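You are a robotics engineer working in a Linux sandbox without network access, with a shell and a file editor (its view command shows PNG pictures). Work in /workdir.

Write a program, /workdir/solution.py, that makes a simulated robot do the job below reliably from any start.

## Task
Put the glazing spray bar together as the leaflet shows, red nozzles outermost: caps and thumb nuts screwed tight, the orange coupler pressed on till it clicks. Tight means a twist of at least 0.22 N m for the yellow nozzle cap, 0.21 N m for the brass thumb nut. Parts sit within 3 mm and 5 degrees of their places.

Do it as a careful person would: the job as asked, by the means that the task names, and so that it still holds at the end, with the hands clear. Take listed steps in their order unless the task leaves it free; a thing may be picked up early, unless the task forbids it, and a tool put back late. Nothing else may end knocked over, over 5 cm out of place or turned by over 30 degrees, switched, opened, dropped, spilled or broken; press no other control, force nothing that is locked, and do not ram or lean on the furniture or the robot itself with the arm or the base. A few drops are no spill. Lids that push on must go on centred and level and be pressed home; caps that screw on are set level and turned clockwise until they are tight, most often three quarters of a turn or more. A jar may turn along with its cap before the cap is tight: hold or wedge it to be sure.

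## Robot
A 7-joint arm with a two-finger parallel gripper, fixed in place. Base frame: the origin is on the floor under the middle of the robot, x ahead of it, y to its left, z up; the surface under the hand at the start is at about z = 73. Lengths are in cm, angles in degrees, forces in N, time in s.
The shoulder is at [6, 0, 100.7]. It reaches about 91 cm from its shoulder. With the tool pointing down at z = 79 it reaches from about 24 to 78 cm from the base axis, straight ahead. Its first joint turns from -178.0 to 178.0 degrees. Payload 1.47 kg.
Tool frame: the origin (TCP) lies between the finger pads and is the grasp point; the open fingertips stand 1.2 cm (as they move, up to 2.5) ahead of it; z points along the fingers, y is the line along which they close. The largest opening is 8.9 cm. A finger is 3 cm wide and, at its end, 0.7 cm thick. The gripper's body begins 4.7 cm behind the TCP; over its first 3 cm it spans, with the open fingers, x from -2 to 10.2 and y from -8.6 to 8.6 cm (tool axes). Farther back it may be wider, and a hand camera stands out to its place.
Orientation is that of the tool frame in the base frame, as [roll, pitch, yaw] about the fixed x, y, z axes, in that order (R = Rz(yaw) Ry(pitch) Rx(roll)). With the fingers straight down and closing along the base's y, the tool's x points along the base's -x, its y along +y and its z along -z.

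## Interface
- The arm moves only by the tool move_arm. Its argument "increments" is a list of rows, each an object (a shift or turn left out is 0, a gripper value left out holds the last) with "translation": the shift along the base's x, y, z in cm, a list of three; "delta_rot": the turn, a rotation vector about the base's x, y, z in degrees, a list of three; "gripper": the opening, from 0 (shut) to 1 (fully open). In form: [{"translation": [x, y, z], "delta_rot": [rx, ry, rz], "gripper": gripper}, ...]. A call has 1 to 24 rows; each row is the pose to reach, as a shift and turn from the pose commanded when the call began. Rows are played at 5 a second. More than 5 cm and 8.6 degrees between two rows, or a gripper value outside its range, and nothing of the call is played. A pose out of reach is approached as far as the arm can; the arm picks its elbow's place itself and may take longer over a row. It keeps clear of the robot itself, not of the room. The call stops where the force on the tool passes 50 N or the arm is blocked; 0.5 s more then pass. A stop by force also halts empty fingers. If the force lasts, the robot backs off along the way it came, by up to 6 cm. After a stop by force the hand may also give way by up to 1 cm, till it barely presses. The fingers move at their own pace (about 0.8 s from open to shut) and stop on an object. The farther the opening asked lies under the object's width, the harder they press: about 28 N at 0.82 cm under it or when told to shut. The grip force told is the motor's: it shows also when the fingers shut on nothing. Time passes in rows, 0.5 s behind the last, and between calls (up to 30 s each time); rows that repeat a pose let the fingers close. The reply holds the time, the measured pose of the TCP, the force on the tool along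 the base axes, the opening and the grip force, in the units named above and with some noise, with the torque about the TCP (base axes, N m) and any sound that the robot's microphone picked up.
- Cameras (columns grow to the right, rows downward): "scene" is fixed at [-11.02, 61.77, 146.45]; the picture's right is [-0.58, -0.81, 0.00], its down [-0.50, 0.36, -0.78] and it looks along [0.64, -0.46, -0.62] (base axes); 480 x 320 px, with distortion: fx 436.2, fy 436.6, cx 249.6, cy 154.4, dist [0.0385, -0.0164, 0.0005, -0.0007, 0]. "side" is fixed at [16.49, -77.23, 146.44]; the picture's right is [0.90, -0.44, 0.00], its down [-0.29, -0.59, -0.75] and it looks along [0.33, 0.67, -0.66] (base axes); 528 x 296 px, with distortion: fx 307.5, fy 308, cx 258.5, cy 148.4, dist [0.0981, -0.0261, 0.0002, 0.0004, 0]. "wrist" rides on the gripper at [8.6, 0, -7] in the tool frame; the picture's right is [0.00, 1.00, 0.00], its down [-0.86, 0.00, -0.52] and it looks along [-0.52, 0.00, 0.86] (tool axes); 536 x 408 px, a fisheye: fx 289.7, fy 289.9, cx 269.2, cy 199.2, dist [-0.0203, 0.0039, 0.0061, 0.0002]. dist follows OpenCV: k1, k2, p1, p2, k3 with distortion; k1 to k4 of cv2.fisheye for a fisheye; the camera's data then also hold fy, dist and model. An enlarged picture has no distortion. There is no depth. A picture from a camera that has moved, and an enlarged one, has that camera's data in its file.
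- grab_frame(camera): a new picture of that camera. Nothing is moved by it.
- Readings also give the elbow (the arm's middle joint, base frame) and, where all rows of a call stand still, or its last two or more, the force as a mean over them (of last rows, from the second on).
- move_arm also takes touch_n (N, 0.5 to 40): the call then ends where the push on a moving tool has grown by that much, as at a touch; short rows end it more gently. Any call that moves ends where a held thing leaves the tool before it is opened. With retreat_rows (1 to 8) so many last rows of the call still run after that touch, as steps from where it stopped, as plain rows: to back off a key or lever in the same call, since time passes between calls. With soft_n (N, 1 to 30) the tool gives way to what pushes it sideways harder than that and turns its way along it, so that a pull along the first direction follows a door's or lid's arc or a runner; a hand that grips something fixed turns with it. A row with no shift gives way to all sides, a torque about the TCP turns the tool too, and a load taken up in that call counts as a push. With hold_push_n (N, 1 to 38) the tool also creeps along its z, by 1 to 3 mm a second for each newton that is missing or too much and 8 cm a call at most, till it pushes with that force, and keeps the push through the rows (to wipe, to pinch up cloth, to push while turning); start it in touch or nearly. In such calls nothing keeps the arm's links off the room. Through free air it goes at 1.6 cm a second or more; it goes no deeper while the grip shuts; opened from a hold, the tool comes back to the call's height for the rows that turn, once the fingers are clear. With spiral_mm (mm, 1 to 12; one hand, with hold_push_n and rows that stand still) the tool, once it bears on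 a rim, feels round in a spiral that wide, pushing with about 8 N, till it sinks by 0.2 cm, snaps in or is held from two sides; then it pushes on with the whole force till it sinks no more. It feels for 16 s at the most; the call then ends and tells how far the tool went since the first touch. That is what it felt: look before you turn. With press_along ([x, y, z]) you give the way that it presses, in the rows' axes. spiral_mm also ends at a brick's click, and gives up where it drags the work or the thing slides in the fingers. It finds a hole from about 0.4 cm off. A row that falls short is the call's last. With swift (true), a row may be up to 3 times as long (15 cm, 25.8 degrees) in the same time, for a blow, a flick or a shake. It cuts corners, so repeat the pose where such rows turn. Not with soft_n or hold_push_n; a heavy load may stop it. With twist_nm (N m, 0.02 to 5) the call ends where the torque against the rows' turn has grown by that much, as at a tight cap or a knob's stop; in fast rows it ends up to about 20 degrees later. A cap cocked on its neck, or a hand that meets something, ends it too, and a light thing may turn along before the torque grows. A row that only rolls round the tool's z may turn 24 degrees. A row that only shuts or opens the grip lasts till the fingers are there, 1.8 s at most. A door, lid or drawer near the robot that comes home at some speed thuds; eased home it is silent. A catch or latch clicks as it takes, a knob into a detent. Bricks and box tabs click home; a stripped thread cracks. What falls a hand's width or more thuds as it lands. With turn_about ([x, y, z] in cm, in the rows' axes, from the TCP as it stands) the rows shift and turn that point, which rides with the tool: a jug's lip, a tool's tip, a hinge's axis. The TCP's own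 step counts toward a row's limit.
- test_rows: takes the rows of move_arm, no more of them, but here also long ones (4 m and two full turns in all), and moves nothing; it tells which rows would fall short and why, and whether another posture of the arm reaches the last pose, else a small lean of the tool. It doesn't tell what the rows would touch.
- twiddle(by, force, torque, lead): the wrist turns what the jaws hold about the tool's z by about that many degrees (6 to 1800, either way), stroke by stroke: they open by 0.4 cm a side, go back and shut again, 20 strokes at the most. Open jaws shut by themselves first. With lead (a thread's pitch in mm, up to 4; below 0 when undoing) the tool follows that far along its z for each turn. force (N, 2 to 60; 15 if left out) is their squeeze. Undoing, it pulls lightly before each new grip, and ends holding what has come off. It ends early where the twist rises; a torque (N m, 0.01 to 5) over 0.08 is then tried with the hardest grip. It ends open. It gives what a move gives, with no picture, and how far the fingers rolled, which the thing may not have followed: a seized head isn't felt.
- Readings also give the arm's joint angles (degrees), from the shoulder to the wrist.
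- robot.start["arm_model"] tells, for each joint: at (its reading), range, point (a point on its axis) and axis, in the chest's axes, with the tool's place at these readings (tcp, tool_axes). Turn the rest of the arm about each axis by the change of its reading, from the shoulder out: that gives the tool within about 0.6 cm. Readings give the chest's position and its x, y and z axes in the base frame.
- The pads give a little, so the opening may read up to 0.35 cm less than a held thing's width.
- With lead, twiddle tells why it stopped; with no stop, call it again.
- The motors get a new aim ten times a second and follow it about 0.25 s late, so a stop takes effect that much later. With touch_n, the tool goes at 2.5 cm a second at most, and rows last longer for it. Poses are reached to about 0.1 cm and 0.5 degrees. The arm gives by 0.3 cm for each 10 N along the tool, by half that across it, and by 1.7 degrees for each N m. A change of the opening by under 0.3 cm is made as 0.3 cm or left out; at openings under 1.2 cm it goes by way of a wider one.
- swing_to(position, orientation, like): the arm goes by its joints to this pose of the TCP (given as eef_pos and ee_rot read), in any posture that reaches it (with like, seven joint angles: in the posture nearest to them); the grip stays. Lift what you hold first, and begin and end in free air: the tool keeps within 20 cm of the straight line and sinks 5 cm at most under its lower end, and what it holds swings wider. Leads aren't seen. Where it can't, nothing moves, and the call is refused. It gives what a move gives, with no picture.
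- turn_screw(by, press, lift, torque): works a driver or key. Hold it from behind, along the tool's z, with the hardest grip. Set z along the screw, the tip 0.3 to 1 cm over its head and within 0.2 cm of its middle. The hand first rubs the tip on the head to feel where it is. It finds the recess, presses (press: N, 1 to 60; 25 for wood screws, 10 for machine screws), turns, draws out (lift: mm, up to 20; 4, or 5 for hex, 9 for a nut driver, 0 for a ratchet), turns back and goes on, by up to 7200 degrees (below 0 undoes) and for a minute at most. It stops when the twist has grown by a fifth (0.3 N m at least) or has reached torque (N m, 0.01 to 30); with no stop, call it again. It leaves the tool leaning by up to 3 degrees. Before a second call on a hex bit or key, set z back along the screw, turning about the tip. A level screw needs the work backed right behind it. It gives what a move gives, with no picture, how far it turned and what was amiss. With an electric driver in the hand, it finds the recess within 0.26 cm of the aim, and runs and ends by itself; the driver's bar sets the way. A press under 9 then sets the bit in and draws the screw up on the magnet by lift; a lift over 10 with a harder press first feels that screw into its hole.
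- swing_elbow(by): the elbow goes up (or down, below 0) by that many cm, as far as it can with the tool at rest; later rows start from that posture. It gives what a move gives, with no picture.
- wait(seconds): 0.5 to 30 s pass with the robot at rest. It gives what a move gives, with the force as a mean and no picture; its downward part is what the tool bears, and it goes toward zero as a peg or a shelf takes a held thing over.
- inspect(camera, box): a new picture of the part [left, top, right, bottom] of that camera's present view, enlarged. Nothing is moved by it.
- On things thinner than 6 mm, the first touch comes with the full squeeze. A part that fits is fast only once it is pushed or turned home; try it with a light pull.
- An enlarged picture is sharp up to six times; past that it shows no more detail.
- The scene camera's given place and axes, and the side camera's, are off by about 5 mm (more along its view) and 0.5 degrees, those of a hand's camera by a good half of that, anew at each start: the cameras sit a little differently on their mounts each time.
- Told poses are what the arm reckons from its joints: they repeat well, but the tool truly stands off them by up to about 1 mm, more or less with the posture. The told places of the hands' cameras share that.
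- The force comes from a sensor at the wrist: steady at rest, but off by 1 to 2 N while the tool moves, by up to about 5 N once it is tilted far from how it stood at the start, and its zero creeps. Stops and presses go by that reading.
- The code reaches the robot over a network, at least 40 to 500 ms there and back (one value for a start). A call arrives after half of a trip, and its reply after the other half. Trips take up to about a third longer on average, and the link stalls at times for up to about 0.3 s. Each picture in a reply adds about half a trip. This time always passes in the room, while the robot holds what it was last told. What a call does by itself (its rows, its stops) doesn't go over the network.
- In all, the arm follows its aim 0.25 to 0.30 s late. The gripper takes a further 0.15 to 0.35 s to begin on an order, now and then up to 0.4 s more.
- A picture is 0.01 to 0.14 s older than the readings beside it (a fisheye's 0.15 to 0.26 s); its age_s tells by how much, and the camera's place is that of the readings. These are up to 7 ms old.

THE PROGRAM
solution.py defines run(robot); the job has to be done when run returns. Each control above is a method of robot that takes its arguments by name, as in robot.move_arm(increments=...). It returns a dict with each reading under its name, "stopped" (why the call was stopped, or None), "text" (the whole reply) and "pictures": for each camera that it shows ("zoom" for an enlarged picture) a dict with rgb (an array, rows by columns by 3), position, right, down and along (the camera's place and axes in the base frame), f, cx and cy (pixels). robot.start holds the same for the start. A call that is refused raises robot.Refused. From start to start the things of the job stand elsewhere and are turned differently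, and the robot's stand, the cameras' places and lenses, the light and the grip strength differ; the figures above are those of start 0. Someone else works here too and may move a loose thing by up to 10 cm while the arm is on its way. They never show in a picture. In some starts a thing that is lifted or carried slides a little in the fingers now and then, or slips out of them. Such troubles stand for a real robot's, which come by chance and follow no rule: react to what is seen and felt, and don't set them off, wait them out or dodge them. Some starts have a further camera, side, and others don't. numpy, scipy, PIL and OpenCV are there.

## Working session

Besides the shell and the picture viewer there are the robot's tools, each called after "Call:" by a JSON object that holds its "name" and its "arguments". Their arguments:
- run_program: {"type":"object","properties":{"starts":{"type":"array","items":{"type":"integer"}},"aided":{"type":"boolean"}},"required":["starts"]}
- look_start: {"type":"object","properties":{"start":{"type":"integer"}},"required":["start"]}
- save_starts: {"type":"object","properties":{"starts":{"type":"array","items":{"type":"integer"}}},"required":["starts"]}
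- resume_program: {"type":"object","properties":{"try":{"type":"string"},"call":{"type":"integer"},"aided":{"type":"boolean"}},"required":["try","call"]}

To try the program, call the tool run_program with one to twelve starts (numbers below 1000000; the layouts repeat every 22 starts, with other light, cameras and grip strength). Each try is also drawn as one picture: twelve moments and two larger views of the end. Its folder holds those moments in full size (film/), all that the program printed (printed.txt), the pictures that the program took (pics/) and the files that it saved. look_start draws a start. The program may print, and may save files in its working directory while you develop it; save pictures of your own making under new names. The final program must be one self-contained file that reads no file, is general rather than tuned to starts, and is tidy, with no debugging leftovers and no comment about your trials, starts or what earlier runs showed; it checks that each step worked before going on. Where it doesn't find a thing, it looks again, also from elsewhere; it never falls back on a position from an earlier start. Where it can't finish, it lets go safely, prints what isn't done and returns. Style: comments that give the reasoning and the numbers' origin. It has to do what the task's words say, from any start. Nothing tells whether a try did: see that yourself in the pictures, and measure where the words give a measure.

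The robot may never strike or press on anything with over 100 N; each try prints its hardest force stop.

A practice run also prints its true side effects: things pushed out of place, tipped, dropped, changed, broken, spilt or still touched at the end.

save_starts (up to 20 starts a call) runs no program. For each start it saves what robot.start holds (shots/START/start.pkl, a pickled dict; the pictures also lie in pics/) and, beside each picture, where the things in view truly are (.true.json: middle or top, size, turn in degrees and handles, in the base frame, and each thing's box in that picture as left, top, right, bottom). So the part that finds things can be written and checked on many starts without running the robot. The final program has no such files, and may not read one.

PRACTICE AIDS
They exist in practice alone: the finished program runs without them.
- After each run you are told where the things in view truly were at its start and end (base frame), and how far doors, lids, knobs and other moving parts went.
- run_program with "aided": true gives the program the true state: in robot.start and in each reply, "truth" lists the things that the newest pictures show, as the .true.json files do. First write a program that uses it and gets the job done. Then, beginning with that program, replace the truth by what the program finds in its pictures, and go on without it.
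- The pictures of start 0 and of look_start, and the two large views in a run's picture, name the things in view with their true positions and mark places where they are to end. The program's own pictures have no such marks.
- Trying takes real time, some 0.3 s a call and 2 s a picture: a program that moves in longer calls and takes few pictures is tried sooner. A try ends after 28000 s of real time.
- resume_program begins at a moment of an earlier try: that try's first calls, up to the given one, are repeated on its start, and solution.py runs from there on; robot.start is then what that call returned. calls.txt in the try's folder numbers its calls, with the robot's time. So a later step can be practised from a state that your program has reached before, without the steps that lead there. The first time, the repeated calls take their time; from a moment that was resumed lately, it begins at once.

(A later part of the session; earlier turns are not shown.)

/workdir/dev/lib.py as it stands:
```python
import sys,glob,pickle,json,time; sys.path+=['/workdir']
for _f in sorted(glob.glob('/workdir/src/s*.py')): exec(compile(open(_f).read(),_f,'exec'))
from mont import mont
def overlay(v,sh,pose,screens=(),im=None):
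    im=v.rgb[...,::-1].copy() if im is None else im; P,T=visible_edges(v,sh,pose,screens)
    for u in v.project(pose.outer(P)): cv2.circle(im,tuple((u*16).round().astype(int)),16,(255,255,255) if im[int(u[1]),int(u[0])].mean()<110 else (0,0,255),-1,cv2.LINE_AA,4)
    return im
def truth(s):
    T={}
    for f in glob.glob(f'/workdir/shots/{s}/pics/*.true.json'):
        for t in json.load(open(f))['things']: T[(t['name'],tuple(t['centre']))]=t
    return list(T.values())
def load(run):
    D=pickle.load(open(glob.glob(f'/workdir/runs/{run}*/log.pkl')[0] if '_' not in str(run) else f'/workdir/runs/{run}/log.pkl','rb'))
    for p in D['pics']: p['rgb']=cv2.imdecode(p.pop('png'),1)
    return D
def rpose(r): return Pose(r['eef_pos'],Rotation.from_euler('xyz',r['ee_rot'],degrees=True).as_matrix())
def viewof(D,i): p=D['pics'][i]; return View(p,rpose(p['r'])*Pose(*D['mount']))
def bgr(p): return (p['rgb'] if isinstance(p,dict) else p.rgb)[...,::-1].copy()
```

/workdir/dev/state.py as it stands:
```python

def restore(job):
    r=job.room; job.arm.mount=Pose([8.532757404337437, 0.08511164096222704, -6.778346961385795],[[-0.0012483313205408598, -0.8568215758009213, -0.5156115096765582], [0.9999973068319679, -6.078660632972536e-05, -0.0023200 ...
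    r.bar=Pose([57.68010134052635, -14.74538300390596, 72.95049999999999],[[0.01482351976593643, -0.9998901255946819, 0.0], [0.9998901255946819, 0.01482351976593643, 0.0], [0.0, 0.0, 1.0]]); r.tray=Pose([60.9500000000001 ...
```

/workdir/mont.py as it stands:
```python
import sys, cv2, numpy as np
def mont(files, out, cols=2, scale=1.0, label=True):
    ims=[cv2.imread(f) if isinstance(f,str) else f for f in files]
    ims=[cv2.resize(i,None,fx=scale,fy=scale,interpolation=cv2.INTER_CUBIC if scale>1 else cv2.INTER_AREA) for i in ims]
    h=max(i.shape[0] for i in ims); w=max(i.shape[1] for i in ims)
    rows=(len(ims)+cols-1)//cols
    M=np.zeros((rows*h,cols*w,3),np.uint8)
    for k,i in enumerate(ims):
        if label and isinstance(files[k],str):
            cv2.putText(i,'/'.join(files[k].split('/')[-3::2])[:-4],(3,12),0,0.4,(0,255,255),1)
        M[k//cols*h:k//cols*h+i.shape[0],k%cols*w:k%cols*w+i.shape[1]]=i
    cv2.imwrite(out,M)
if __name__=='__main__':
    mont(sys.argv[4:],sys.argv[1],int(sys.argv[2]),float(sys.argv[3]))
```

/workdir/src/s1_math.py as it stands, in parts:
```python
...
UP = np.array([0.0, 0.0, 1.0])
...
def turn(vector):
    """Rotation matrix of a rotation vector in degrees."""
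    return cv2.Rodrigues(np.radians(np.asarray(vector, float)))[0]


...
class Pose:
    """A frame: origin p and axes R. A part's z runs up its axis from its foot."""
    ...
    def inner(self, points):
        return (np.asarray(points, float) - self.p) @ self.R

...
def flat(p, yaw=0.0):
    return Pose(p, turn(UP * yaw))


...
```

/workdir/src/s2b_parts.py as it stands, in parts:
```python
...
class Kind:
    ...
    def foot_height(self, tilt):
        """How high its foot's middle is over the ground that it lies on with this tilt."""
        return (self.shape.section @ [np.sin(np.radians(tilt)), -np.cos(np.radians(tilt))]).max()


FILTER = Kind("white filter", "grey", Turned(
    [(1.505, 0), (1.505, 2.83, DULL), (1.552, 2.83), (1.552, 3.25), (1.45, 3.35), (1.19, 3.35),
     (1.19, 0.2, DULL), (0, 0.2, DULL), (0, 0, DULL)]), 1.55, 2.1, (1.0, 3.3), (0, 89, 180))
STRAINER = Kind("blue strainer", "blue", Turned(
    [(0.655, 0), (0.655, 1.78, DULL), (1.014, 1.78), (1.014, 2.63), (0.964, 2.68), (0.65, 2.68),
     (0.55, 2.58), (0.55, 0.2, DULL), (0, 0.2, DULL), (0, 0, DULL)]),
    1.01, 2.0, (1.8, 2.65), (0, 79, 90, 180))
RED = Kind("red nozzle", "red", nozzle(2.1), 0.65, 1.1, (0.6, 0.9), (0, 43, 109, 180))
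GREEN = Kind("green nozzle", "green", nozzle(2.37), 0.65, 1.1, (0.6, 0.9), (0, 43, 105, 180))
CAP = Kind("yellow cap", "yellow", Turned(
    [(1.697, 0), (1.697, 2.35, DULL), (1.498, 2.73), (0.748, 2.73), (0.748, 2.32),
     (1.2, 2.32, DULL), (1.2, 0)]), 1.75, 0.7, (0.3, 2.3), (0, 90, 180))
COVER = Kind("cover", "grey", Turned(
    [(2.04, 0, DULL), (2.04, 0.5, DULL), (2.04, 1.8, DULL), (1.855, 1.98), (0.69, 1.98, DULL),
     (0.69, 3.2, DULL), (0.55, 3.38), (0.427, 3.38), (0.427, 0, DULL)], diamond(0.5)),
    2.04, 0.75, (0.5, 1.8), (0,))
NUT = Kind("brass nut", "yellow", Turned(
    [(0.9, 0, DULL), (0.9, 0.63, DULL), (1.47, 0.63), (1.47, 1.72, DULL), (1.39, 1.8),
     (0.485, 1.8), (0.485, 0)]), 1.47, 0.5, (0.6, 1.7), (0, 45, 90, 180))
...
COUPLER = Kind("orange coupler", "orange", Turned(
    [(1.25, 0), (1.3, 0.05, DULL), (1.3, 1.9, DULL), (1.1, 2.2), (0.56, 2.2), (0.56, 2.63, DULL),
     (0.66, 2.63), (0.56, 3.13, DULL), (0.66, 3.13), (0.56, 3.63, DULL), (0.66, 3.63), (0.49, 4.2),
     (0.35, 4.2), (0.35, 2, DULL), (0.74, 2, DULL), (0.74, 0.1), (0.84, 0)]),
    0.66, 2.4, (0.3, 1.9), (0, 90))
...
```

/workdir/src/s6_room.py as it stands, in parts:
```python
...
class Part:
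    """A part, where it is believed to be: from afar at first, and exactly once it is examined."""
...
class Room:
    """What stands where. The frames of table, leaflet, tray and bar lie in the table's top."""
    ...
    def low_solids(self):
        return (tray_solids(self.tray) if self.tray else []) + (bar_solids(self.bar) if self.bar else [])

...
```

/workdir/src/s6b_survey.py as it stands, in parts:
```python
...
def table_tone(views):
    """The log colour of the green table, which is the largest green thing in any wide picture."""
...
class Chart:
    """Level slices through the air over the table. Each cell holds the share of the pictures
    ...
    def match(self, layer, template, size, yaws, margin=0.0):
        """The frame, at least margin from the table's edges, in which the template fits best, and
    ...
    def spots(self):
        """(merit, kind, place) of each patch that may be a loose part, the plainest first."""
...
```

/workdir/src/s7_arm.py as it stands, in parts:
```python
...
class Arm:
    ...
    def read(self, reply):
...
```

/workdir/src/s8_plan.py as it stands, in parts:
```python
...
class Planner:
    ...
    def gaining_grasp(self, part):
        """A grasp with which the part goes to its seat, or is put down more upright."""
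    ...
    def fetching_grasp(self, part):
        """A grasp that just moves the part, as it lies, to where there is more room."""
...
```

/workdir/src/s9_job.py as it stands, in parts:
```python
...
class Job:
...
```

View /workdir/tmp/m.png

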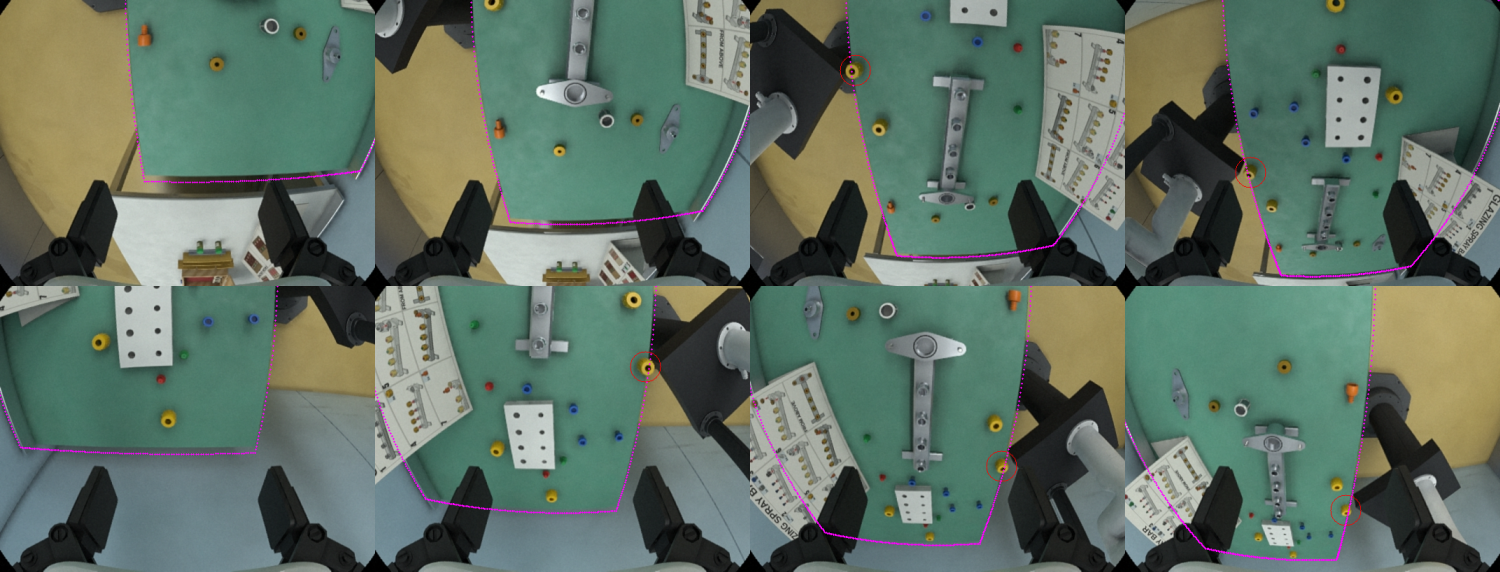

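```bash
cd /workdir && grep "SURVEY" runs/017_start11/log.txt | head -2 | cut -c100-400; grep "examine orange" runs/017_start11/log.txt | cut -c1-160; sed -n '975,988p' runs/017_start11/log.txt | cut -c1-170; grep -A12 "examine red nozzle \[39.[56]" runs/017_start2/log.txt | grep "examine\|grabbed" | cut -c1-170; grep -h "examine orange" runs/01[567]_start*/log.txt | grep "t0.0 y0\] ->" | cut -c1-120
```

```text
3.00 t0.0 y41] 17 gre(67,19) yel(25,74) yel(33,67) yel(36,49) blu(11,54) blu(15,51) blu(27,36) ora(85,24) yel(30,42) blu(1,51) gre(8,59) gre(31,58) yel(74,-2) yel(72,9) red(4,60) red(7,41) gre(57,-4)
3.07 t0.0 y41] 17 gre(68,19) yel(25,74) yel(33,67) yel(36,49) blu(11,54) blu(15,51) blu(27,36) ora(85,24) yel(30,42) blu(0,51) gre(8,59) gre(31,58) yel(74,-2) yel(72,9) red(4,60) red(7,41) gre(57,-4)
 examine orange coupler [84.64 23.28 73.07 t0.0 y0] -> orange coupler [84.45 22.37 74.27 t89.5 y22] m 0.843 pic 132 0.5s
 examine orange coupler [84.89 23.53 73.07 t0.0 y0] -> orange coupler [84.49 22.33 74.29 t90.0 y151] m 0.937 pic 143 0.5s
 examine orange coupler [84.89 23.53 73.07 t0.0 y0] -> orange coupler [84.43 22.36 74.27 t90.1 y-19] m 0.805 pic 154 0.4s
 examine orange coupler [43.56 30.71 77.37 t0.0 y0] -> orange coupler [42.23 32.01 79.01 t94.4 y165] m 0.197 pic 155 0.5s
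 examine orange coupler [85.38 24.03 73.07 t0.0 y0] -> orange coupler [84.42 22.34 74.26 t90.1 y-83] m 0.86 pic 166 0.4s
 examine orange coupler [84.89 23.53 73.07 t0.0 y0] -> orange coupler [84.44 22.35 74.28 t90.1 y-18] m 0.832 pic 177 0.5s
 examine orange coupler [84.64 23.78 73.07 t0.0 y0] -> orange coupler [84.48 22.34 74.28 t90.0 y154] m 0.926 pic 188 0.5s
 examine orange coupler [43.81 30.46 77.37 t0.0 y0] -> orange coupler [44.25 32.29 77.68 t1.6 y-0] m 0.143 pic 189 0.5s
 examine orange coupler [84.64 23.78 73.07 t0.0 y0] -> orange coupler [84.43 22.34 74.24 t89.7 y155] m 0.885 pic 200 0.4s
 examine orange coupler [85.38 24.03 73.07 t0.0 y0] -> orange coupler [84.42 22.38 74.28 t90.0 y164] m 0.866 pic 211 0.4s
 examine orange coupler [84.64 23.78 73.07 t0.0 y0] -> orange coupler [84.47 22.36 74.28 t89.9 y62] m 0.933 pic 222 0.4s
 examine orange coupler [43.81 30.46 77.37 t0.0 y0] -> orange coupler [43.96 31.13 77.14 t5.5 y-0] m 0.092 pic 223 0.5s
   #909 move_arm  [53.11, 39.31, 83.08] w 3.96 gf 0.1 F [-0.3, 0.9, -0.1] Tz 0.0
   #910 move_arm {'touch_n': 8} [53.14, 39.29, 88.6] w 3.96 gf 0.0 F [0.0, 1.1, 0.2] Tz 0.0
   #912 pic 131
 fit - brass nut d [0.09, 0.13, 0.01] tilt 0.6 m 0.804 pic 131
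 fit - brass nut d [0.1, 0.14, -0.57] tilt 0.7 m 0.79 pic 131
 fit - brass nut d [-0.04, 0.09, -0.14] tilt 0.9 m 0.207 pic 131
CHECK brass nut True m 0.804 [-0.15, 0.05, 0.01] 0.582
   #913 swing_to  [82.85, 23.23, 91.04] w 3.96 gf 0.0 F [0.0, 0.8, 0.2] Tz -0.04
   #914 swing_to  [82.89, 23.34, 83.78] w 3.96 gf 0.0 F [-0.4, 0.7, 0.2] Tz -0.04
   #915 move_arm  [82.83, 23.31, 83.57] w 2.44 gf 0.1 F [0.0, 0.7, 0.4] Tz -0.04
   #917 pic 132
 examine orange coupler [84.64 23.28 73.07 t0.0 y0] -> orange coupler [84.45 22.37 74.27 t89.5 y22] m 0.843 pic 132 0.5s
SETBACK no orange coupler was found that could be picked up
   #918 move_arm {'touch_n': 8} [81.36, 23.26, 88.66] w 2.44 gf 0.0 F [-0.1, 0.8, 0.0] Tz -0.04
 examine red nozzle [39.55 45.65 73.13 t0.0 y0] -> red nozzle [39.53 45.57 73.07 t0.3 y0] m 0.817 pic 78 0.1s
 examine red nozzle [26.95 27.10 73.13 t0.0 y0] -> red nozzle [27.01 27.15 73.02 t0.1 y0] m 0.84 pic 79 0.1s
 grabbed red nozzle hold [0.05, -0.0, 3.58] tool [27.01 27.14 76.60 t179.9 y165] after None drop 0.0 w 1.31
 examine red nozzle [39.53 45.57 73.07 t0.3 y0] -> red nozzle [39.55 45.55 73.06 t0.2 y0] m 0.823 pic 94 0.1s
 examine red nozzle [39.55 45.65 73.13 t0.0 y0] -> red nozzle [39.59 45.54 73.02 t0.3 y-0] m 0.465 pic 105 0.4s
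 grabbed red nozzle hold [1.03, -0.0, 3.63] tool [39.22 45.54 76.86 t168.3 y0] after 12 drop 0.0 w 1.28
 examine orange coupler [49.75 -48.75 72.99 t0.0 y0] -> orange coupler [48.99 -47.08 74.18 t90.3 y-177] m 0.844 pic 175 
 examine orange coupler [50.10 -46.30 72.99 t0.0 y0] -> orange coupler [48.65 -46.73 74.20 t89.6 y-50] m 0.338 pic 176 0
 examine orange coupler [50.10 -48.05 72.99 t0.0 y0] -> orange coupler [48.99 -47.05 74.23 t90.2 y134] m 0.817 pic 196 0
 examine orange coupler [63.63 -14.55 73.05 t0.0 y0] -> orange coupler [64.26 -13.14 74.36 t90.6 y101] m 0.824 pic 147 0
 examine orange coupler [76.05 4.35 73.05 t0.0 y0] -> orange coupler [76.39 5.58 74.20 t89.6 y-40] m 0.919 pic 107 0.4s
 examine orange coupler [8.78 -51.32 72.99 t0.0 y0] -> orange coupler [8.04 -52.36 74.29 t89.9 y10] m 0.924 pic 120 0.4s
 examine orange coupler [84.64 23.28 73.07 t0.0 y0] -> orange coupler [84.45 22.37 74.27 t89.5 y22] m 0.843 pic 132 0.5s
 examine orange coupler [84.89 23.53 73.07 t0.0 y0] -> orange coupler [84.49 22.33 74.29 t90.0 y151] m 0.937 pic 143 0.5
 examine orange coupler [84.89 23.53 73.07 t0.0 y0] -> orange coupler [84.43 22.36 74.27 t90.1 y-19] m 0.805 pic 154 0.4
 examine orange coupler [43.56 30.71 77.37 t0.0 y0] -> orange coupler [42.23 32.01 79.01 t94.4 y165] m 0.197 pic 155 0.5
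 examine orange coupler [85.38 24.03 73.07 t0.0 y0] -> orange coupler [84.42 22.34 74.26 t90.1 y-83] m 0.86 pic 166 0.4s
 examine orange coupler [84.89 23.53 73.07 t0.0 y0] -> orange coupler [84.44 22.35 74.28 t90.1 y-18] m 0.832 pic 177 0.5
 examine orange coupler [84.64 23.78 73.07 t0.0 y0] -> orange coupler [84.48 22.34 74.28 t90.0 y154] m 0.926 pic 188 0.5
 examine orange coupler [43.81 30.46 77.37 t0.0 y0] -> orange coupler [44.25 32.29 77.68 t1.6 y-0] m 0.143 pic 189 0.5s
 examine orange coupler [84.64 23.78 73.07 t0.0 y0] -> orange coupler [84.43 22.34 74.24 t89.7 y155] m 0.885 pic 200 0.4
 examine orange coupler [85.38 24.03 73.07 t0.0 y0] -> orange coupler [84.42 22.38 74.28 t90.0 y164] m 0.866 pic 211 0.4
 examine orange coupler [84.64 23.78 73.07 t0.0 y0] -> orange coupler [84.47 22.36 74.28 t89.9 y62] m 0.933 pic 222 0.4s
 examine orange coupler [43.81 30.46 77.37 t0.0 y0] -> orange coupler [43.96 31.13 77.14 t5.5 y-0] m 0.092 pic 223 0.5s
 examine orange coupler [24.15 -16.65 73.13 t0.0 y0] -> orange coupler [23.26 -17.42 74.19 t90.0 y145] m 0.841 pic 154 0
 examine orange coupler [41.00 -26.35 72.99 t0.0 y0] -> orange coupler [39.79 -27.34 74.19 t90.3 y-129] m 0.832 pic 137 
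 examine orange coupler [30.70 -8.75 73.02 t0.0 y0] -> orange coupler [30.75 -10.16 74.22 t90.0 y23] m 0.939 pic 139 0.4
 examine orange coupler [31.75 -9.80 73.02 t0.0 y0] -> orange coupler [32.19 -11.13 74.20 t90.0 y-166] m 0.926 pic 152 0
 examine orange coupler [43.55 -26.95 73.04 t0.0 y0] -> orange coupler [44.36 -27.97 74.24 t90.2 y-92] m 0.541 pic 121 0
 examine orange coupler [33.85 2.25 73.01 t0.0 y0] -> orange coupler [33.84 1.22 74.22 t90.3 y-19] m 0.826 pic 132 0.4s
 examine orange coupler [35.15 -20.95 73.10 t0.0 y0] -> orange coupler [33.81 -20.60 74.24 t89.9 y-81] m 0.826 pic 106 0
 examine orange coupler [50.79 -4.05 73.25 t0.0 y0] -> orange coupler [51.57 -5.18 74.43 t90.1 y-85] m 0.929 pic 153 0.5
```

```bash
cd /workdir
cat > dev/cover.py <<'E'
exec(open('/workdir/dev/lib.py').read())
from multiprocessing import Pool
start=pickle.load(open('/workdir/shots/0/start.pkl','rb'))
class Rb: pass
rb=Rb(); rb.start=start
job=Job(rb); room=job.room; room.table=flat([70,0,73.0]); room.table_half=np.array([50,65.]); room.bar=flat([45,-40,73.0],0)
def one(a):
    kind,tilt,d,yaw=a; kind=[FILTER,STRAINER,RED,GREEN,CAP,COVER,NUT,COUPLER][kind]
    axes=turn(UP*yaw)@turn([0,tilt,0]); foot=np.array([6+d,0,0])-axes[:,2]*kind.height/2; foot[2]=73+kind.foot_height(tilt)
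    part=Part(kind,Pose(foot,axes)); room.loose=[part]
    g=job.planner.gaining_grasp(part)
    if g: return 'G'
    g=job.planner.fetching_grasp(part)
    return 'f' if g else '.'
if __name__=='__main__':
    ds=[int(x) for x in sys.argv[1].split(',')]; yaws=range(0,181,30)
    print(ds)
    with Pool() as P:
        for k,kind in enumerate([FILTER,STRAINER,RED,GREEN,CAP,COVER,NUT,COUPLER]):
            for tilt in kind.rests:
                ys=[0] if tilt in(0,180) and kind is not COVER else yaws
                R=P.map(one,[(k,tilt,d,y) for d in ds for y in ys])
                print(f'{kind.name:15s}{tilt:4d}',' '.join(''.join(R[i*len(ys):(i+1)*len(ys)]).ljust(7) for i in range(len(ds))),flush=True)
E
nproc; time OMP_NUM_THREADS=1 python3 dev/cover.py 22,26,30,74,78,81,84,87
```

```text
2
[22, 26, 30, 74, 78, 81, 84, 87]
white filter      0 f       G       G       f       f       f       f       .      
white filter     89 GGGGfff GGGGGff GGGGGff ffffGGG ffffGGG fffffGG ff...GG f.....G
white filter    180 G       G       G       G       G       G       G       G      
blue strainer     0 f       G       G       f       f       f       f       .      
blue strainer    79 GGGGfff GGGGGff GGGGGGf ffffGGG ffffGGG fffffGG ff...GG ......G
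blue strainer    90 GGGGfff GGGGGff GGGGGff ffffGGG ffffGGG fffffGG ff...GG ......G
blue strainer   180 f       f       G       G       G       G       G       G      
red nozzle        0 f       G       G       f       f       f       f       .      
red nozzle       43 GGGGGGf GGGGGGf GGGGGGf GGGfGGG ffffGGG fffffGG ff...GG f.....G
red nozzle      109 GGGGfff GGGGGGf GGGGGGf ffffGGG ffffGGG fffffGG ff...GG f.....G
red nozzle      180 G       G       G       G       G       G       G       G      
green nozzle      0 f       G       G       f       f       f       f       .      
green nozzle     43 GGGGGGf GGGGGGf GGGGGGf GGGfGGG ffffGGG fffffGG ff...GG f.....G
green nozzle    105 GGGGfff GGGGGGf GGGGGGf ffffGGG ffffGGG fffffGG ff...GG f.....G
green nozzle    180 G       G       G       G       G       G       G       G      
yellow cap        0 f       G       G       f       f       f       f       .      
yellow cap       90 GGGGfff GGGGGff GGGGGff ffffGGG ffffGGG fffffGG ff...GG f.....G
yellow cap      180 G       G       G       G       G       G       G       G      
cover             0 fffffff GGGGGGG GGGGGGG fffffff fffffff fffffff fffffff .......
brass nut         0 f       G       G       f       f       f       f       .      
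brass nut        45 GGGGGGf GGGGGGf GGGGGGf GGGfGGG ffffGGG fffffGG ff...GG f.....G
brass nut        90 GGGGGGf GGGGGGf GGGGGGf GGGfGGG ffffGGG fffffGG ff...GG f.....G
brass nut       180 G       G       G       G       G       G       G       G      
orange coupler    0 f       G       G       f       f       f       f       .      
orange coupler   90 GGGGfff GGGGGff GGGGGff ffffGGG ffffGGG fffffGG ff...GG f.....G
real	3m12.444s
user	5m28.515s
sys	0m0.116s
```

```bash
cd /workdir && cat > dev/edge.py <<'E'
exec(open('/workdir/dev/lib.py').read())
for s in [int(x) for x in sys.argv[1:]]:
    D=load(f'017_start{s}'); room=Room(D['shoulder']); room.table=Pose(*D['table']); room.table_half=D['half']; room.tone=D['tone']
    room.bar=Pose(*D['bar']); room.tray=Pose(*D['tray']); room.leaflet=Pose(*D['leaflet'])
    sights=[(viewof(D,i),rpose(D['pics'][i]['r'])) for i in range(8)]
    room.tone=table_tone([v for v,_ in sights])
    on=room.on_table; ch=Chart(room,sights,room.low_solids(),room.leaflet)
    room.on_table=lambda p,m=0:on(p,0)
    S=ch.spots()
    print(s,'inside',[round(float(m),2) for m,k,p in S if on(p,2.5)])
    print('   edge',[(round(float(m),2),k.colour[:3],np.round(room.table_half-abs(room.table.inner(p)[:2]),1).min().item(),round(float(p[2]-room.z),1)) for m,k,p in S if not on(p,2.5)][:14])
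E
python3 dev/edge.py 9 2 4 5 6 7 8 10 11
```

```text
9 inside [0.65, 0.62, 0.61, 0.61, 0.6, 0.59, 0.59, 0.58, 0.56, 0.55, 0.54, 0.53, 0.5, 0.49, 0.44, 0.15, 0.14]
   edge [(0.58, 'yel', 0.7, 0.5), (0.31, 'gre', 0.0, 1.5), (0.18, 'gre', 1.0, 0.5)]
2 inside [0.65, 0.65, 0.64, 0.64, 0.63, 0.63, 0.62, 0.61, 0.57, 0.54, 0.51, 0.44, 0.43, 0.41, 0.36, 0.32, 0.14, 0.14]
   edge [(0.24, 'gre', 0.1, 0.5), (0.23, 'gre', 0.1, 1.5), (0.19, 'gre', 0.1, 0.5), (0.19, 'gre', 0.1, 0.5), (0.18, 'gre', 0.1, 1.5), (0.18, 'gre', 0.3, 2.4), (0.18, 'gre', 0.1, 1.5), (0.15, 'gre', 0.1, 1.5), (0.14, 'gre', 0.1, 1.5), (0.13, 'gre', 0.1, 0.5), (0.13, 'gre', 0.1, 1.5)]
4 inside [0.64, 0.63, 0.63, 0.62, 0.62, 0.6, 0.6, 0.6, 0.58, 0.56, 0.52, 0.51, 0.49, 0.48, 0.46, 0.37, 0.26, 0.25, 0.25, 0.22, 0.2, 0.18, 0.16, 0.15, 0.14, 0.13]
   edge [(0.2, 'gre', 0.1, 1.5), (0.19, 'gre', 0.1, 1.5), (0.18, 'gre', 1.7, 2.4), (0.18, 'gre', 0.1, 1.5), (0.17, 'gre', 1.7, 3.3), (0.17, 'gre', 0.1, 1.5), (0.16, 'gre', 0.1, 1.5), (0.16, 'gre', 0.1, 1.5), (0.16, 'gre', 0.1, 1.5), (0.13, 'gre', 0.1, 1.5), (0.13, 'gre', 0.1, 0.5)]
5 inside [0.63, 0.63, 0.61, 0.6, 0.6, 0.6, 0.6, 0.6, 0.59, 0.57, 0.5, 0.5, 0.5, 0.49, 0.41, 0.33, 0.16, 0.15]
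   edge [(0.38, 'yel', 0.7, 3.3), (0.17, 'gre', 1.4, 3.3), (0.17, 'gre', 0.1, 1.5), (0.15, 'gre', 0.1, 0.5), (0.14, 'gre', 0.1, 0.5), (0.14, 'gre', 0.1, 1.5), (0.13, 'gre', 0.1, 1.5), (0.12, 'gre', 0.1, 1.5), (0.12, 'gre', 0.1, 1.5), (0.12, 'gre', 0.1, 1.5)]
6 inside [0.65, 0.64, 0.63, 0.61, 0.61, 0.6, 0.6, 0.58, 0.56, 0.54, 0.54, 0.5, 0.49, 0.45, 0.31, 0.16, 0.16, 0.15, 0.14]
   edge [(0.51, 'red', 2.5, 0.5), (0.26, 'gre', 0.0, 1.5), (0.18, 'gre', 0.0, 1.5), (0.17, 'gre', 0.0, 1.5), (0.17, 'gre', 0.0, 1.5), (0.12, 'gre', 0.0, 0.5), (0.12, 'gre', 0.0, 0.5)]
7 inside [0.64, 0.64, 0.62, 0.62, 0.61, 0.61, 0.58, 0.56, 0.53, 0.52, 0.51, 0.45, 0.4, 0.38, 0.35, 0.33, 0.16, 0.16]
   edge [(0.27, 'gre', 0.1, 1.5), (0.18, 'gre', 0.1, 1.5), (0.17, 'gre', 0.1, 1.5), (0.17, 'gre', 0.1, 1.5), (0.17, 'gre', 0.1, 1.5), (0.16, 'gre', 0.1, 1.5), (0.16, 'gre', 0.1, 1.5), (0.16, 'gre', 0.1, 1.5)]
8 inside [0.65, 0.65, 0.64, 0.63, 0.62, 0.62, 0.62, 0.61, 0.6, 0.58, 0.56, 0.56, 0.53, 0.51, 0.45, 0.41, 0.15, 0.15]
   edge [(0.23, 'gre', 0.2, 1.5), (0.18, 'gre', 0.2, 0.5), (0.15, 'gre', 0.2, 1.5), (0.12, 'gre', 0.2, 1.5)]
10 inside [0.65, 0.64, 0.62, 0.62, 0.62, 0.61, 0.61, 0.59, 0.55, 0.53, 0.51, 0.51, 0.51, 0.47, 0.46, 0.45, 0.16, 0.15]
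   edge [(0.23, 'gre', 0.0, 0.5), (0.19, 'gre', 0.3, 1.5), (0.17, 'gre', 0.3, 1.5), (0.17, 'gre', 0.3, 1.5), (0.17, 'gre', 0.3, 1.5), (0.17, 'gre', 0.0, 0.5), (0.16, 'gre', 0.3, 1.5), (0.15, 'gre', 0.3, 1.5), (0.15, 'gre', 0.3, 1.5), (0.14, 'gre', 0.3, 1.5), (0.14, 'gre', 0.3, 1.5), (0.14, 'gre', 0.3, 1.5)]
11 inside [0.65, 0.65, 0.63, 0.62, 0.61, 0.6, 0.6, 0.59, 0.58, 0.56, 0.53, 0.52, 0.52, 0.51, 0.49, 0.46, 0.14, 0.14]
   edge [(0.22, 'gre', 0.3, 1.5), (0.22, 'gre', 0.0, 3.3), (0.19, 'gre', 0.0, 0.5), (0.18, 'gre', 0.3, 1.5), (0.17, 'gre', 0.3, 1.5), (0.16, 'gre', 0.3, 1.5), (0.14, 'gre', 0.3, 1.5), (0.13, 'gre', 0.3, 1.5), (0.13, 'gre', 0.0, 0.5)]
```

```bash
cd /workdir && sed -n '225,252p' runs/017_start5/log.txt | cut -c1-170; echo; sed -n '278,296p' runs/017_start2/log.txt | cut -c1-170; cat dev/mkstate.py dev/t4.py; grep -n "swing_to" runs/017_start5/calls.txt | sed -n '1,3p' | cut -c1-300
```

```text
   #220 move_arm {'touch_n': 4} [41.47, 42.47, 79.78] w 3.04 gf 0.0 F [0.1, -0.2, 0.0] Tz 0.03
   #221 move_arm {'touch_n': 3} [41.87, 41.78, 76.0] w 3.04 gf 0.1 F [0.4, 0.0, -0.2] Tz 0.01
   #222 move_arm  [41.86, 41.79, 75.97] w 1.96 gf 28.2 F [0.1, 0.0, -0.1] Tz 0.02
   #223 move_arm {'touch_n': 6} [41.78, 41.81, 77.01] w 1.96 gf 27.8 F [-0.1, -0.1, -0.1] Tz 0.02
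   #224 move_arm {'touch_n': 6} [41.8, 41.85, 81.06] w 1.96 gf 27.4 F [0.3, -0.1, -0.3] Tz 0.01
 grabbed blue strainer hold [-1.41, 0.0, 2.9] tool [41.79 41.90 76.01 t164.0 y117] after -61.848 drop 0.0 w 1.96
   #226 pic 53
 held True [-1.42, 0.01, 2.93] axis [0.89, -0.0, -0.47] m 0.77 pic 53
 put_down [46.23 45.97 75.70 t118.2 y-40] 0.2s
   REFUSED swing_to it found no way there; nothing moved
 noway the arm refused a move
   #227 move_arm {'touch_n': 6} [41.81, 41.81, 82.06] w 1.96 gf 27.5 F [0.2, -0.3, -0.3] Tz 0.01
   #228 move_arm {'touch_n': 6} [41.83, 41.77, 86.04] w 1.96 gf 27.8 F [0.4, -0.3, -0.3] Tz 0.01
   #230 pic 54
 held True [-1.42, 0.01, 2.93] axis [0.89, -0.0, -0.46] m 0.8 pic 54
 put_down [46.23 45.97 75.70 t118.2 y-40] 0.2s
   REFUSED swing_to it found no way there; nothing moved
 noway the arm refused a move
   #231 move_arm {'touch_n': 6} [41.82, 41.77, 87.05] w 1.96 gf 28.2 F [0.2, -0.3, -0.1] Tz 0.02
   #232 move_arm {'touch_n': 6} [41.8, 41.84, 91.06] w 1.96 gf 28.1 F [0.1, -0.2, -0.2] Tz 0.02
   #234 pic 55
 held True [-1.42, 0.01, 2.93] axis [0.89, -0.0, -0.46] m 0.78 pic 55
 put_down [46.23 45.97 75.70 t118.2 y-40] 0.2s
   #235 swing_to  [46.24, 46.01, 80.25] w 1.96 gf 27.9 F [0.1, 0.1, -0.4] Tz 0.07
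   #236 move_arm {'touch_n': 3} [46.26, 45.99, 77.19] w 1.96 gf 27.9 F [0.2, -0.2, -0.8] Tz 0.09
   #237 move_arm {'touch_n': 2} [46.23, 45.94, 75.63] w 1.96 gf 27.7 F [0.4, -0.5, 0.6] Tz 0.08
   #238 move_arm  [46.25, 45.95, 75.55] w 3.08 gf 0.1 F [0.4, -0.2, -0.8] Tz 0.08
   #239 move_arm {'touch_n': 8} [44.17, 47.63, 79.46] w 3.08 gf 0.1 F [0.5, -0.2, -1.0] Tz 0.06

   #269 move_arm  [32.05, 49.4, 76.14] w 2.05 gf 28.1 F [-0.4, 0.6, -0.1] Tz 0.04
   #270 move_arm {'touch_n': 6} [32.06, 49.38, 77.13] w 2.05 gf 28.1 F [-0.4, 0.5, -0.1] Tz 0.04
   #271 move_arm {'touch_n': 6} [32.04, 49.37, 81.23] w 2.05 gf 27.9 F [-0.4, 0.7, -0.1] Tz 0.04
 grabbed blue strainer hold [-0.88, 0.0, 3.47] tool [32.01 49.42 76.17 t148.0 y77] after -46.006 drop 0.012 w 2.05
   #273 pic 59
 held True [-0.91, 0.02, 3.55] axis [0.71, 0.0, -0.7] m 0.81 pic 59
 put_down [30.52 40.66 76.27 t134.0 y60] 0.2s
   REFUSED swing_to it found no way there; nothing moved
 noway the arm refused a move
   #274 move_arm {'touch_n': 6} [32.05, 49.35, 82.17] w 2.05 gf 28.3 F [-0.2, 0.5, -0.1] Tz 0.02
   #275 move_arm {'touch_n': 6} [32.06, 49.37, 86.26] w 2.05 gf 27.9 F [-0.1, 0.5, 0.0] Tz 0.01
   #277 pic 60
 held True [-0.9, 0.02, 3.56] axis [0.71, 0.0, -0.7] m 0.8 pic 60
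 put_down [53.25 25.94 76.27 t134.0 y-40] 0.2s
   #278 swing_to  [53.29, 25.89, 80.77] w 2.05 gf 28.4 F [-0.3, 1.1, -0.9] Tz -0.07
   #279 move_arm {'touch_n': 3} [53.21, 25.94, 77.77] w 2.05 gf 28.1 F [-0.2, 0.9, -0.6] Tz -0.06
   #280 move_arm {'touch_n': 2} [53.28, 26.0, 76.2] w 2.05 gf 27.8 F [0.0, 0.7, -0.3] Tz -0.07
   #281 move_arm  [53.27, 26.0, 76.2] w 3.14 gf 0.1 F [0.0, 0.7, -0.4] Tz -0.07
   #282 move_arm {'touch_n': 8} [51.57, 27.34, 80.75] w 3.14 gf 0.0 F [-0.1, 0.8, -0.4] Tz -0.06
import sys,pickle,glob,numpy as np
D=pickle.load(open(glob.glob(f'/workdir/runs/{sys.argv[1]}*/log.pkl')[0],'rb'))
P=lambda p:'None' if p is None else f'Pose({p[0].tolist()},{p[1].tolist()})'
open('/workdir/dev/state.py','w').write(f'''
def restore(job):
    r=job.room; job.arm.mount={P(D['mount'])}; r.tone=np.array({D['tone'].tolist()},np.float32); r.table={P(D['table'])}; r.table_half=np.array({D['half'].tolist()})
    r.bar={P(D['bar'])}; r.tray={P(D['tray'])}; r.leaflet={P(D['leaflet'])}; job.calibrated=True
''')
def run(robot):
    job=Job(Spy(robot).fix()); restore(job); arm=job.arm; room=job.room
    try:
        job.stroke(-140,6,twist_nm=0.14); say(arm.text[-400:]); say('roll',job.kinematics.roll(arm.pose))
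        for i in range(14):
            job.stroke(-1,1); say('roll',job.kinematics.roll(arm.pose))
        for i in range(8):
            job.stroke(-3,1); say('roll',job.kinematics.roll(arm.pose))
        job.stroke(-20,1,twist_nm=0.3); say('roll',job.kinematics.roll(arm.pose))
        arm.grip(3.9)
        job.stroke(60,20)
        arm.read(arm.robot.twiddle(by=90,torque=0.3,force=60,lead=1)); say(arm.text)
    finally: finish(job)
1:1 3.3 s swing_to
4:4 7.0 s swing_to
7:7 10.2 s swing_to
```

```bash
cd /workdir && python3 - <<'E'
import re,glob
for f in sorted(glob.glob('/workdir/runs/01[67]_start*/log.txt')):
    name=None; L=open(f).read().split('\n')
    for i,l in enumerate(L):
        m=re.match(r" grabbed (.*) hold",l)
        if m: name=m[1]; out=[]
        if l.startswith(' sink short') and name in('brass nut',):
            mm=re.search(r"F (\[.*?\])",L[i-1]); out.append(l[12:].split(' F')[0].replace(' side','')+' F'+mm[1].replace(' ',''))
        if l.startswith(' screwed') and name=='brass nut' and out: print(f[14:25],' | '.join(out),l[8:20]); out=[]
E
grep -h "sink short" -B1 runs/017_start*/log.txt | grep -c STOP; grep -h -o "STOP stopped in row [0-9]*: the force on the tool changed.*" runs/017_start5/log.txt | cut -d: -f2- | sed 's/[0-9.]\+/N/g' | sort | uniq -c | sort -rn | head -3 | cut -c1-400
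```

```text
017_start10 0.291 [0.06, -0.04] F[0.1,0.0,-3.3] | 0.262 [0.02, -0.02] F[1.1,-1.3,-3.6] | 0.414 [-0.0, 0.02] F[0.2,-0.4,0.0] | 0.225 [0.09, -0.04] F[0.5,-1.1,-2.2]  False -3333
017_start10 0.087 [0.01, 0.05] F[-0.3,-0.2,0.3]  True -2166 
017_start11 0.01 [-0.05, 0.0] F[0.1,0.5,-0.1]  False -3359
017_start11 0.008 [-0.02, -0.0] F[-0.2,0.7,0.4]  True -2170 
017_start2/ 0.002 [-0.01, 0.05] F[0.1,-0.1,0.3]  True -2166 
017_start2/ -0.018 [-0.02, 0.03] F[0.2,-0.3,1.4]  True -1595 
017_start4/ 0.057 [-0.02, 0.04] F[-0.5,0.5,0.0]  True -2183 
017_start4/ 0.34 [0.04, -0.02] F[-0.8,0.7,-0.9] | 0.364 [-0.04, 0.0] F[-0.9,0.6,-0.3] | 0.335 [0.07, 0.05] F[2.3,-0.7,-3.0] | 0.082 [-0.02, -0.07] F[-0.2,0.0,0.1]  False -3340
017_start5/ 0.022 [0.02, 0.05] F[-0.4,0.2,0.0]  False -3287
017_start5/ 0.101 [0.0, 0.04] F[-0.1,0.5,-0.1]  True -2186 
017_start6/ 0.069 [-0.04, 0.02] F[0.0,0.0,-0.8]  True -2180 
017_start6/ 0.033 [-0.02, 0.02] F[-0.3,0.1,-0.7]  True -2172 
017_start7/ 0.078 [-0.0, 0.03] F[0.3,0.4,-0.7]  True -2181 
017_start7/ 0.274 [-0.0, 0.01] F[-0.4,0.2,-0.5] | 0.38 [-0.07, -0.01] F[-0.5,0.2,-0.7] | 0.102 [0.03, 0.08] F[0.7,0.7,-0.3]  True -1716 
017_start8/ 0.173 [-0.01, 0.01] F[1.4,0.3,-4.3]  True -2188 
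017_start8/ 0.054 [-0.02, 0.04] F[-0.3,0.2,-0.1]  True -2189 
017_start9/ 0.025 [-0.05, -0.0] F[-0.2,0.0,-0.1]  True -2166 
017_start9/ 0.038 [-0.02, -0.01] F[0.5,-0.1,-0.3]  True -2171 
152
     20  the force on the tool changed by as much as was asked; the commanded pose now lies on the row's line, as far along as the tool got
```

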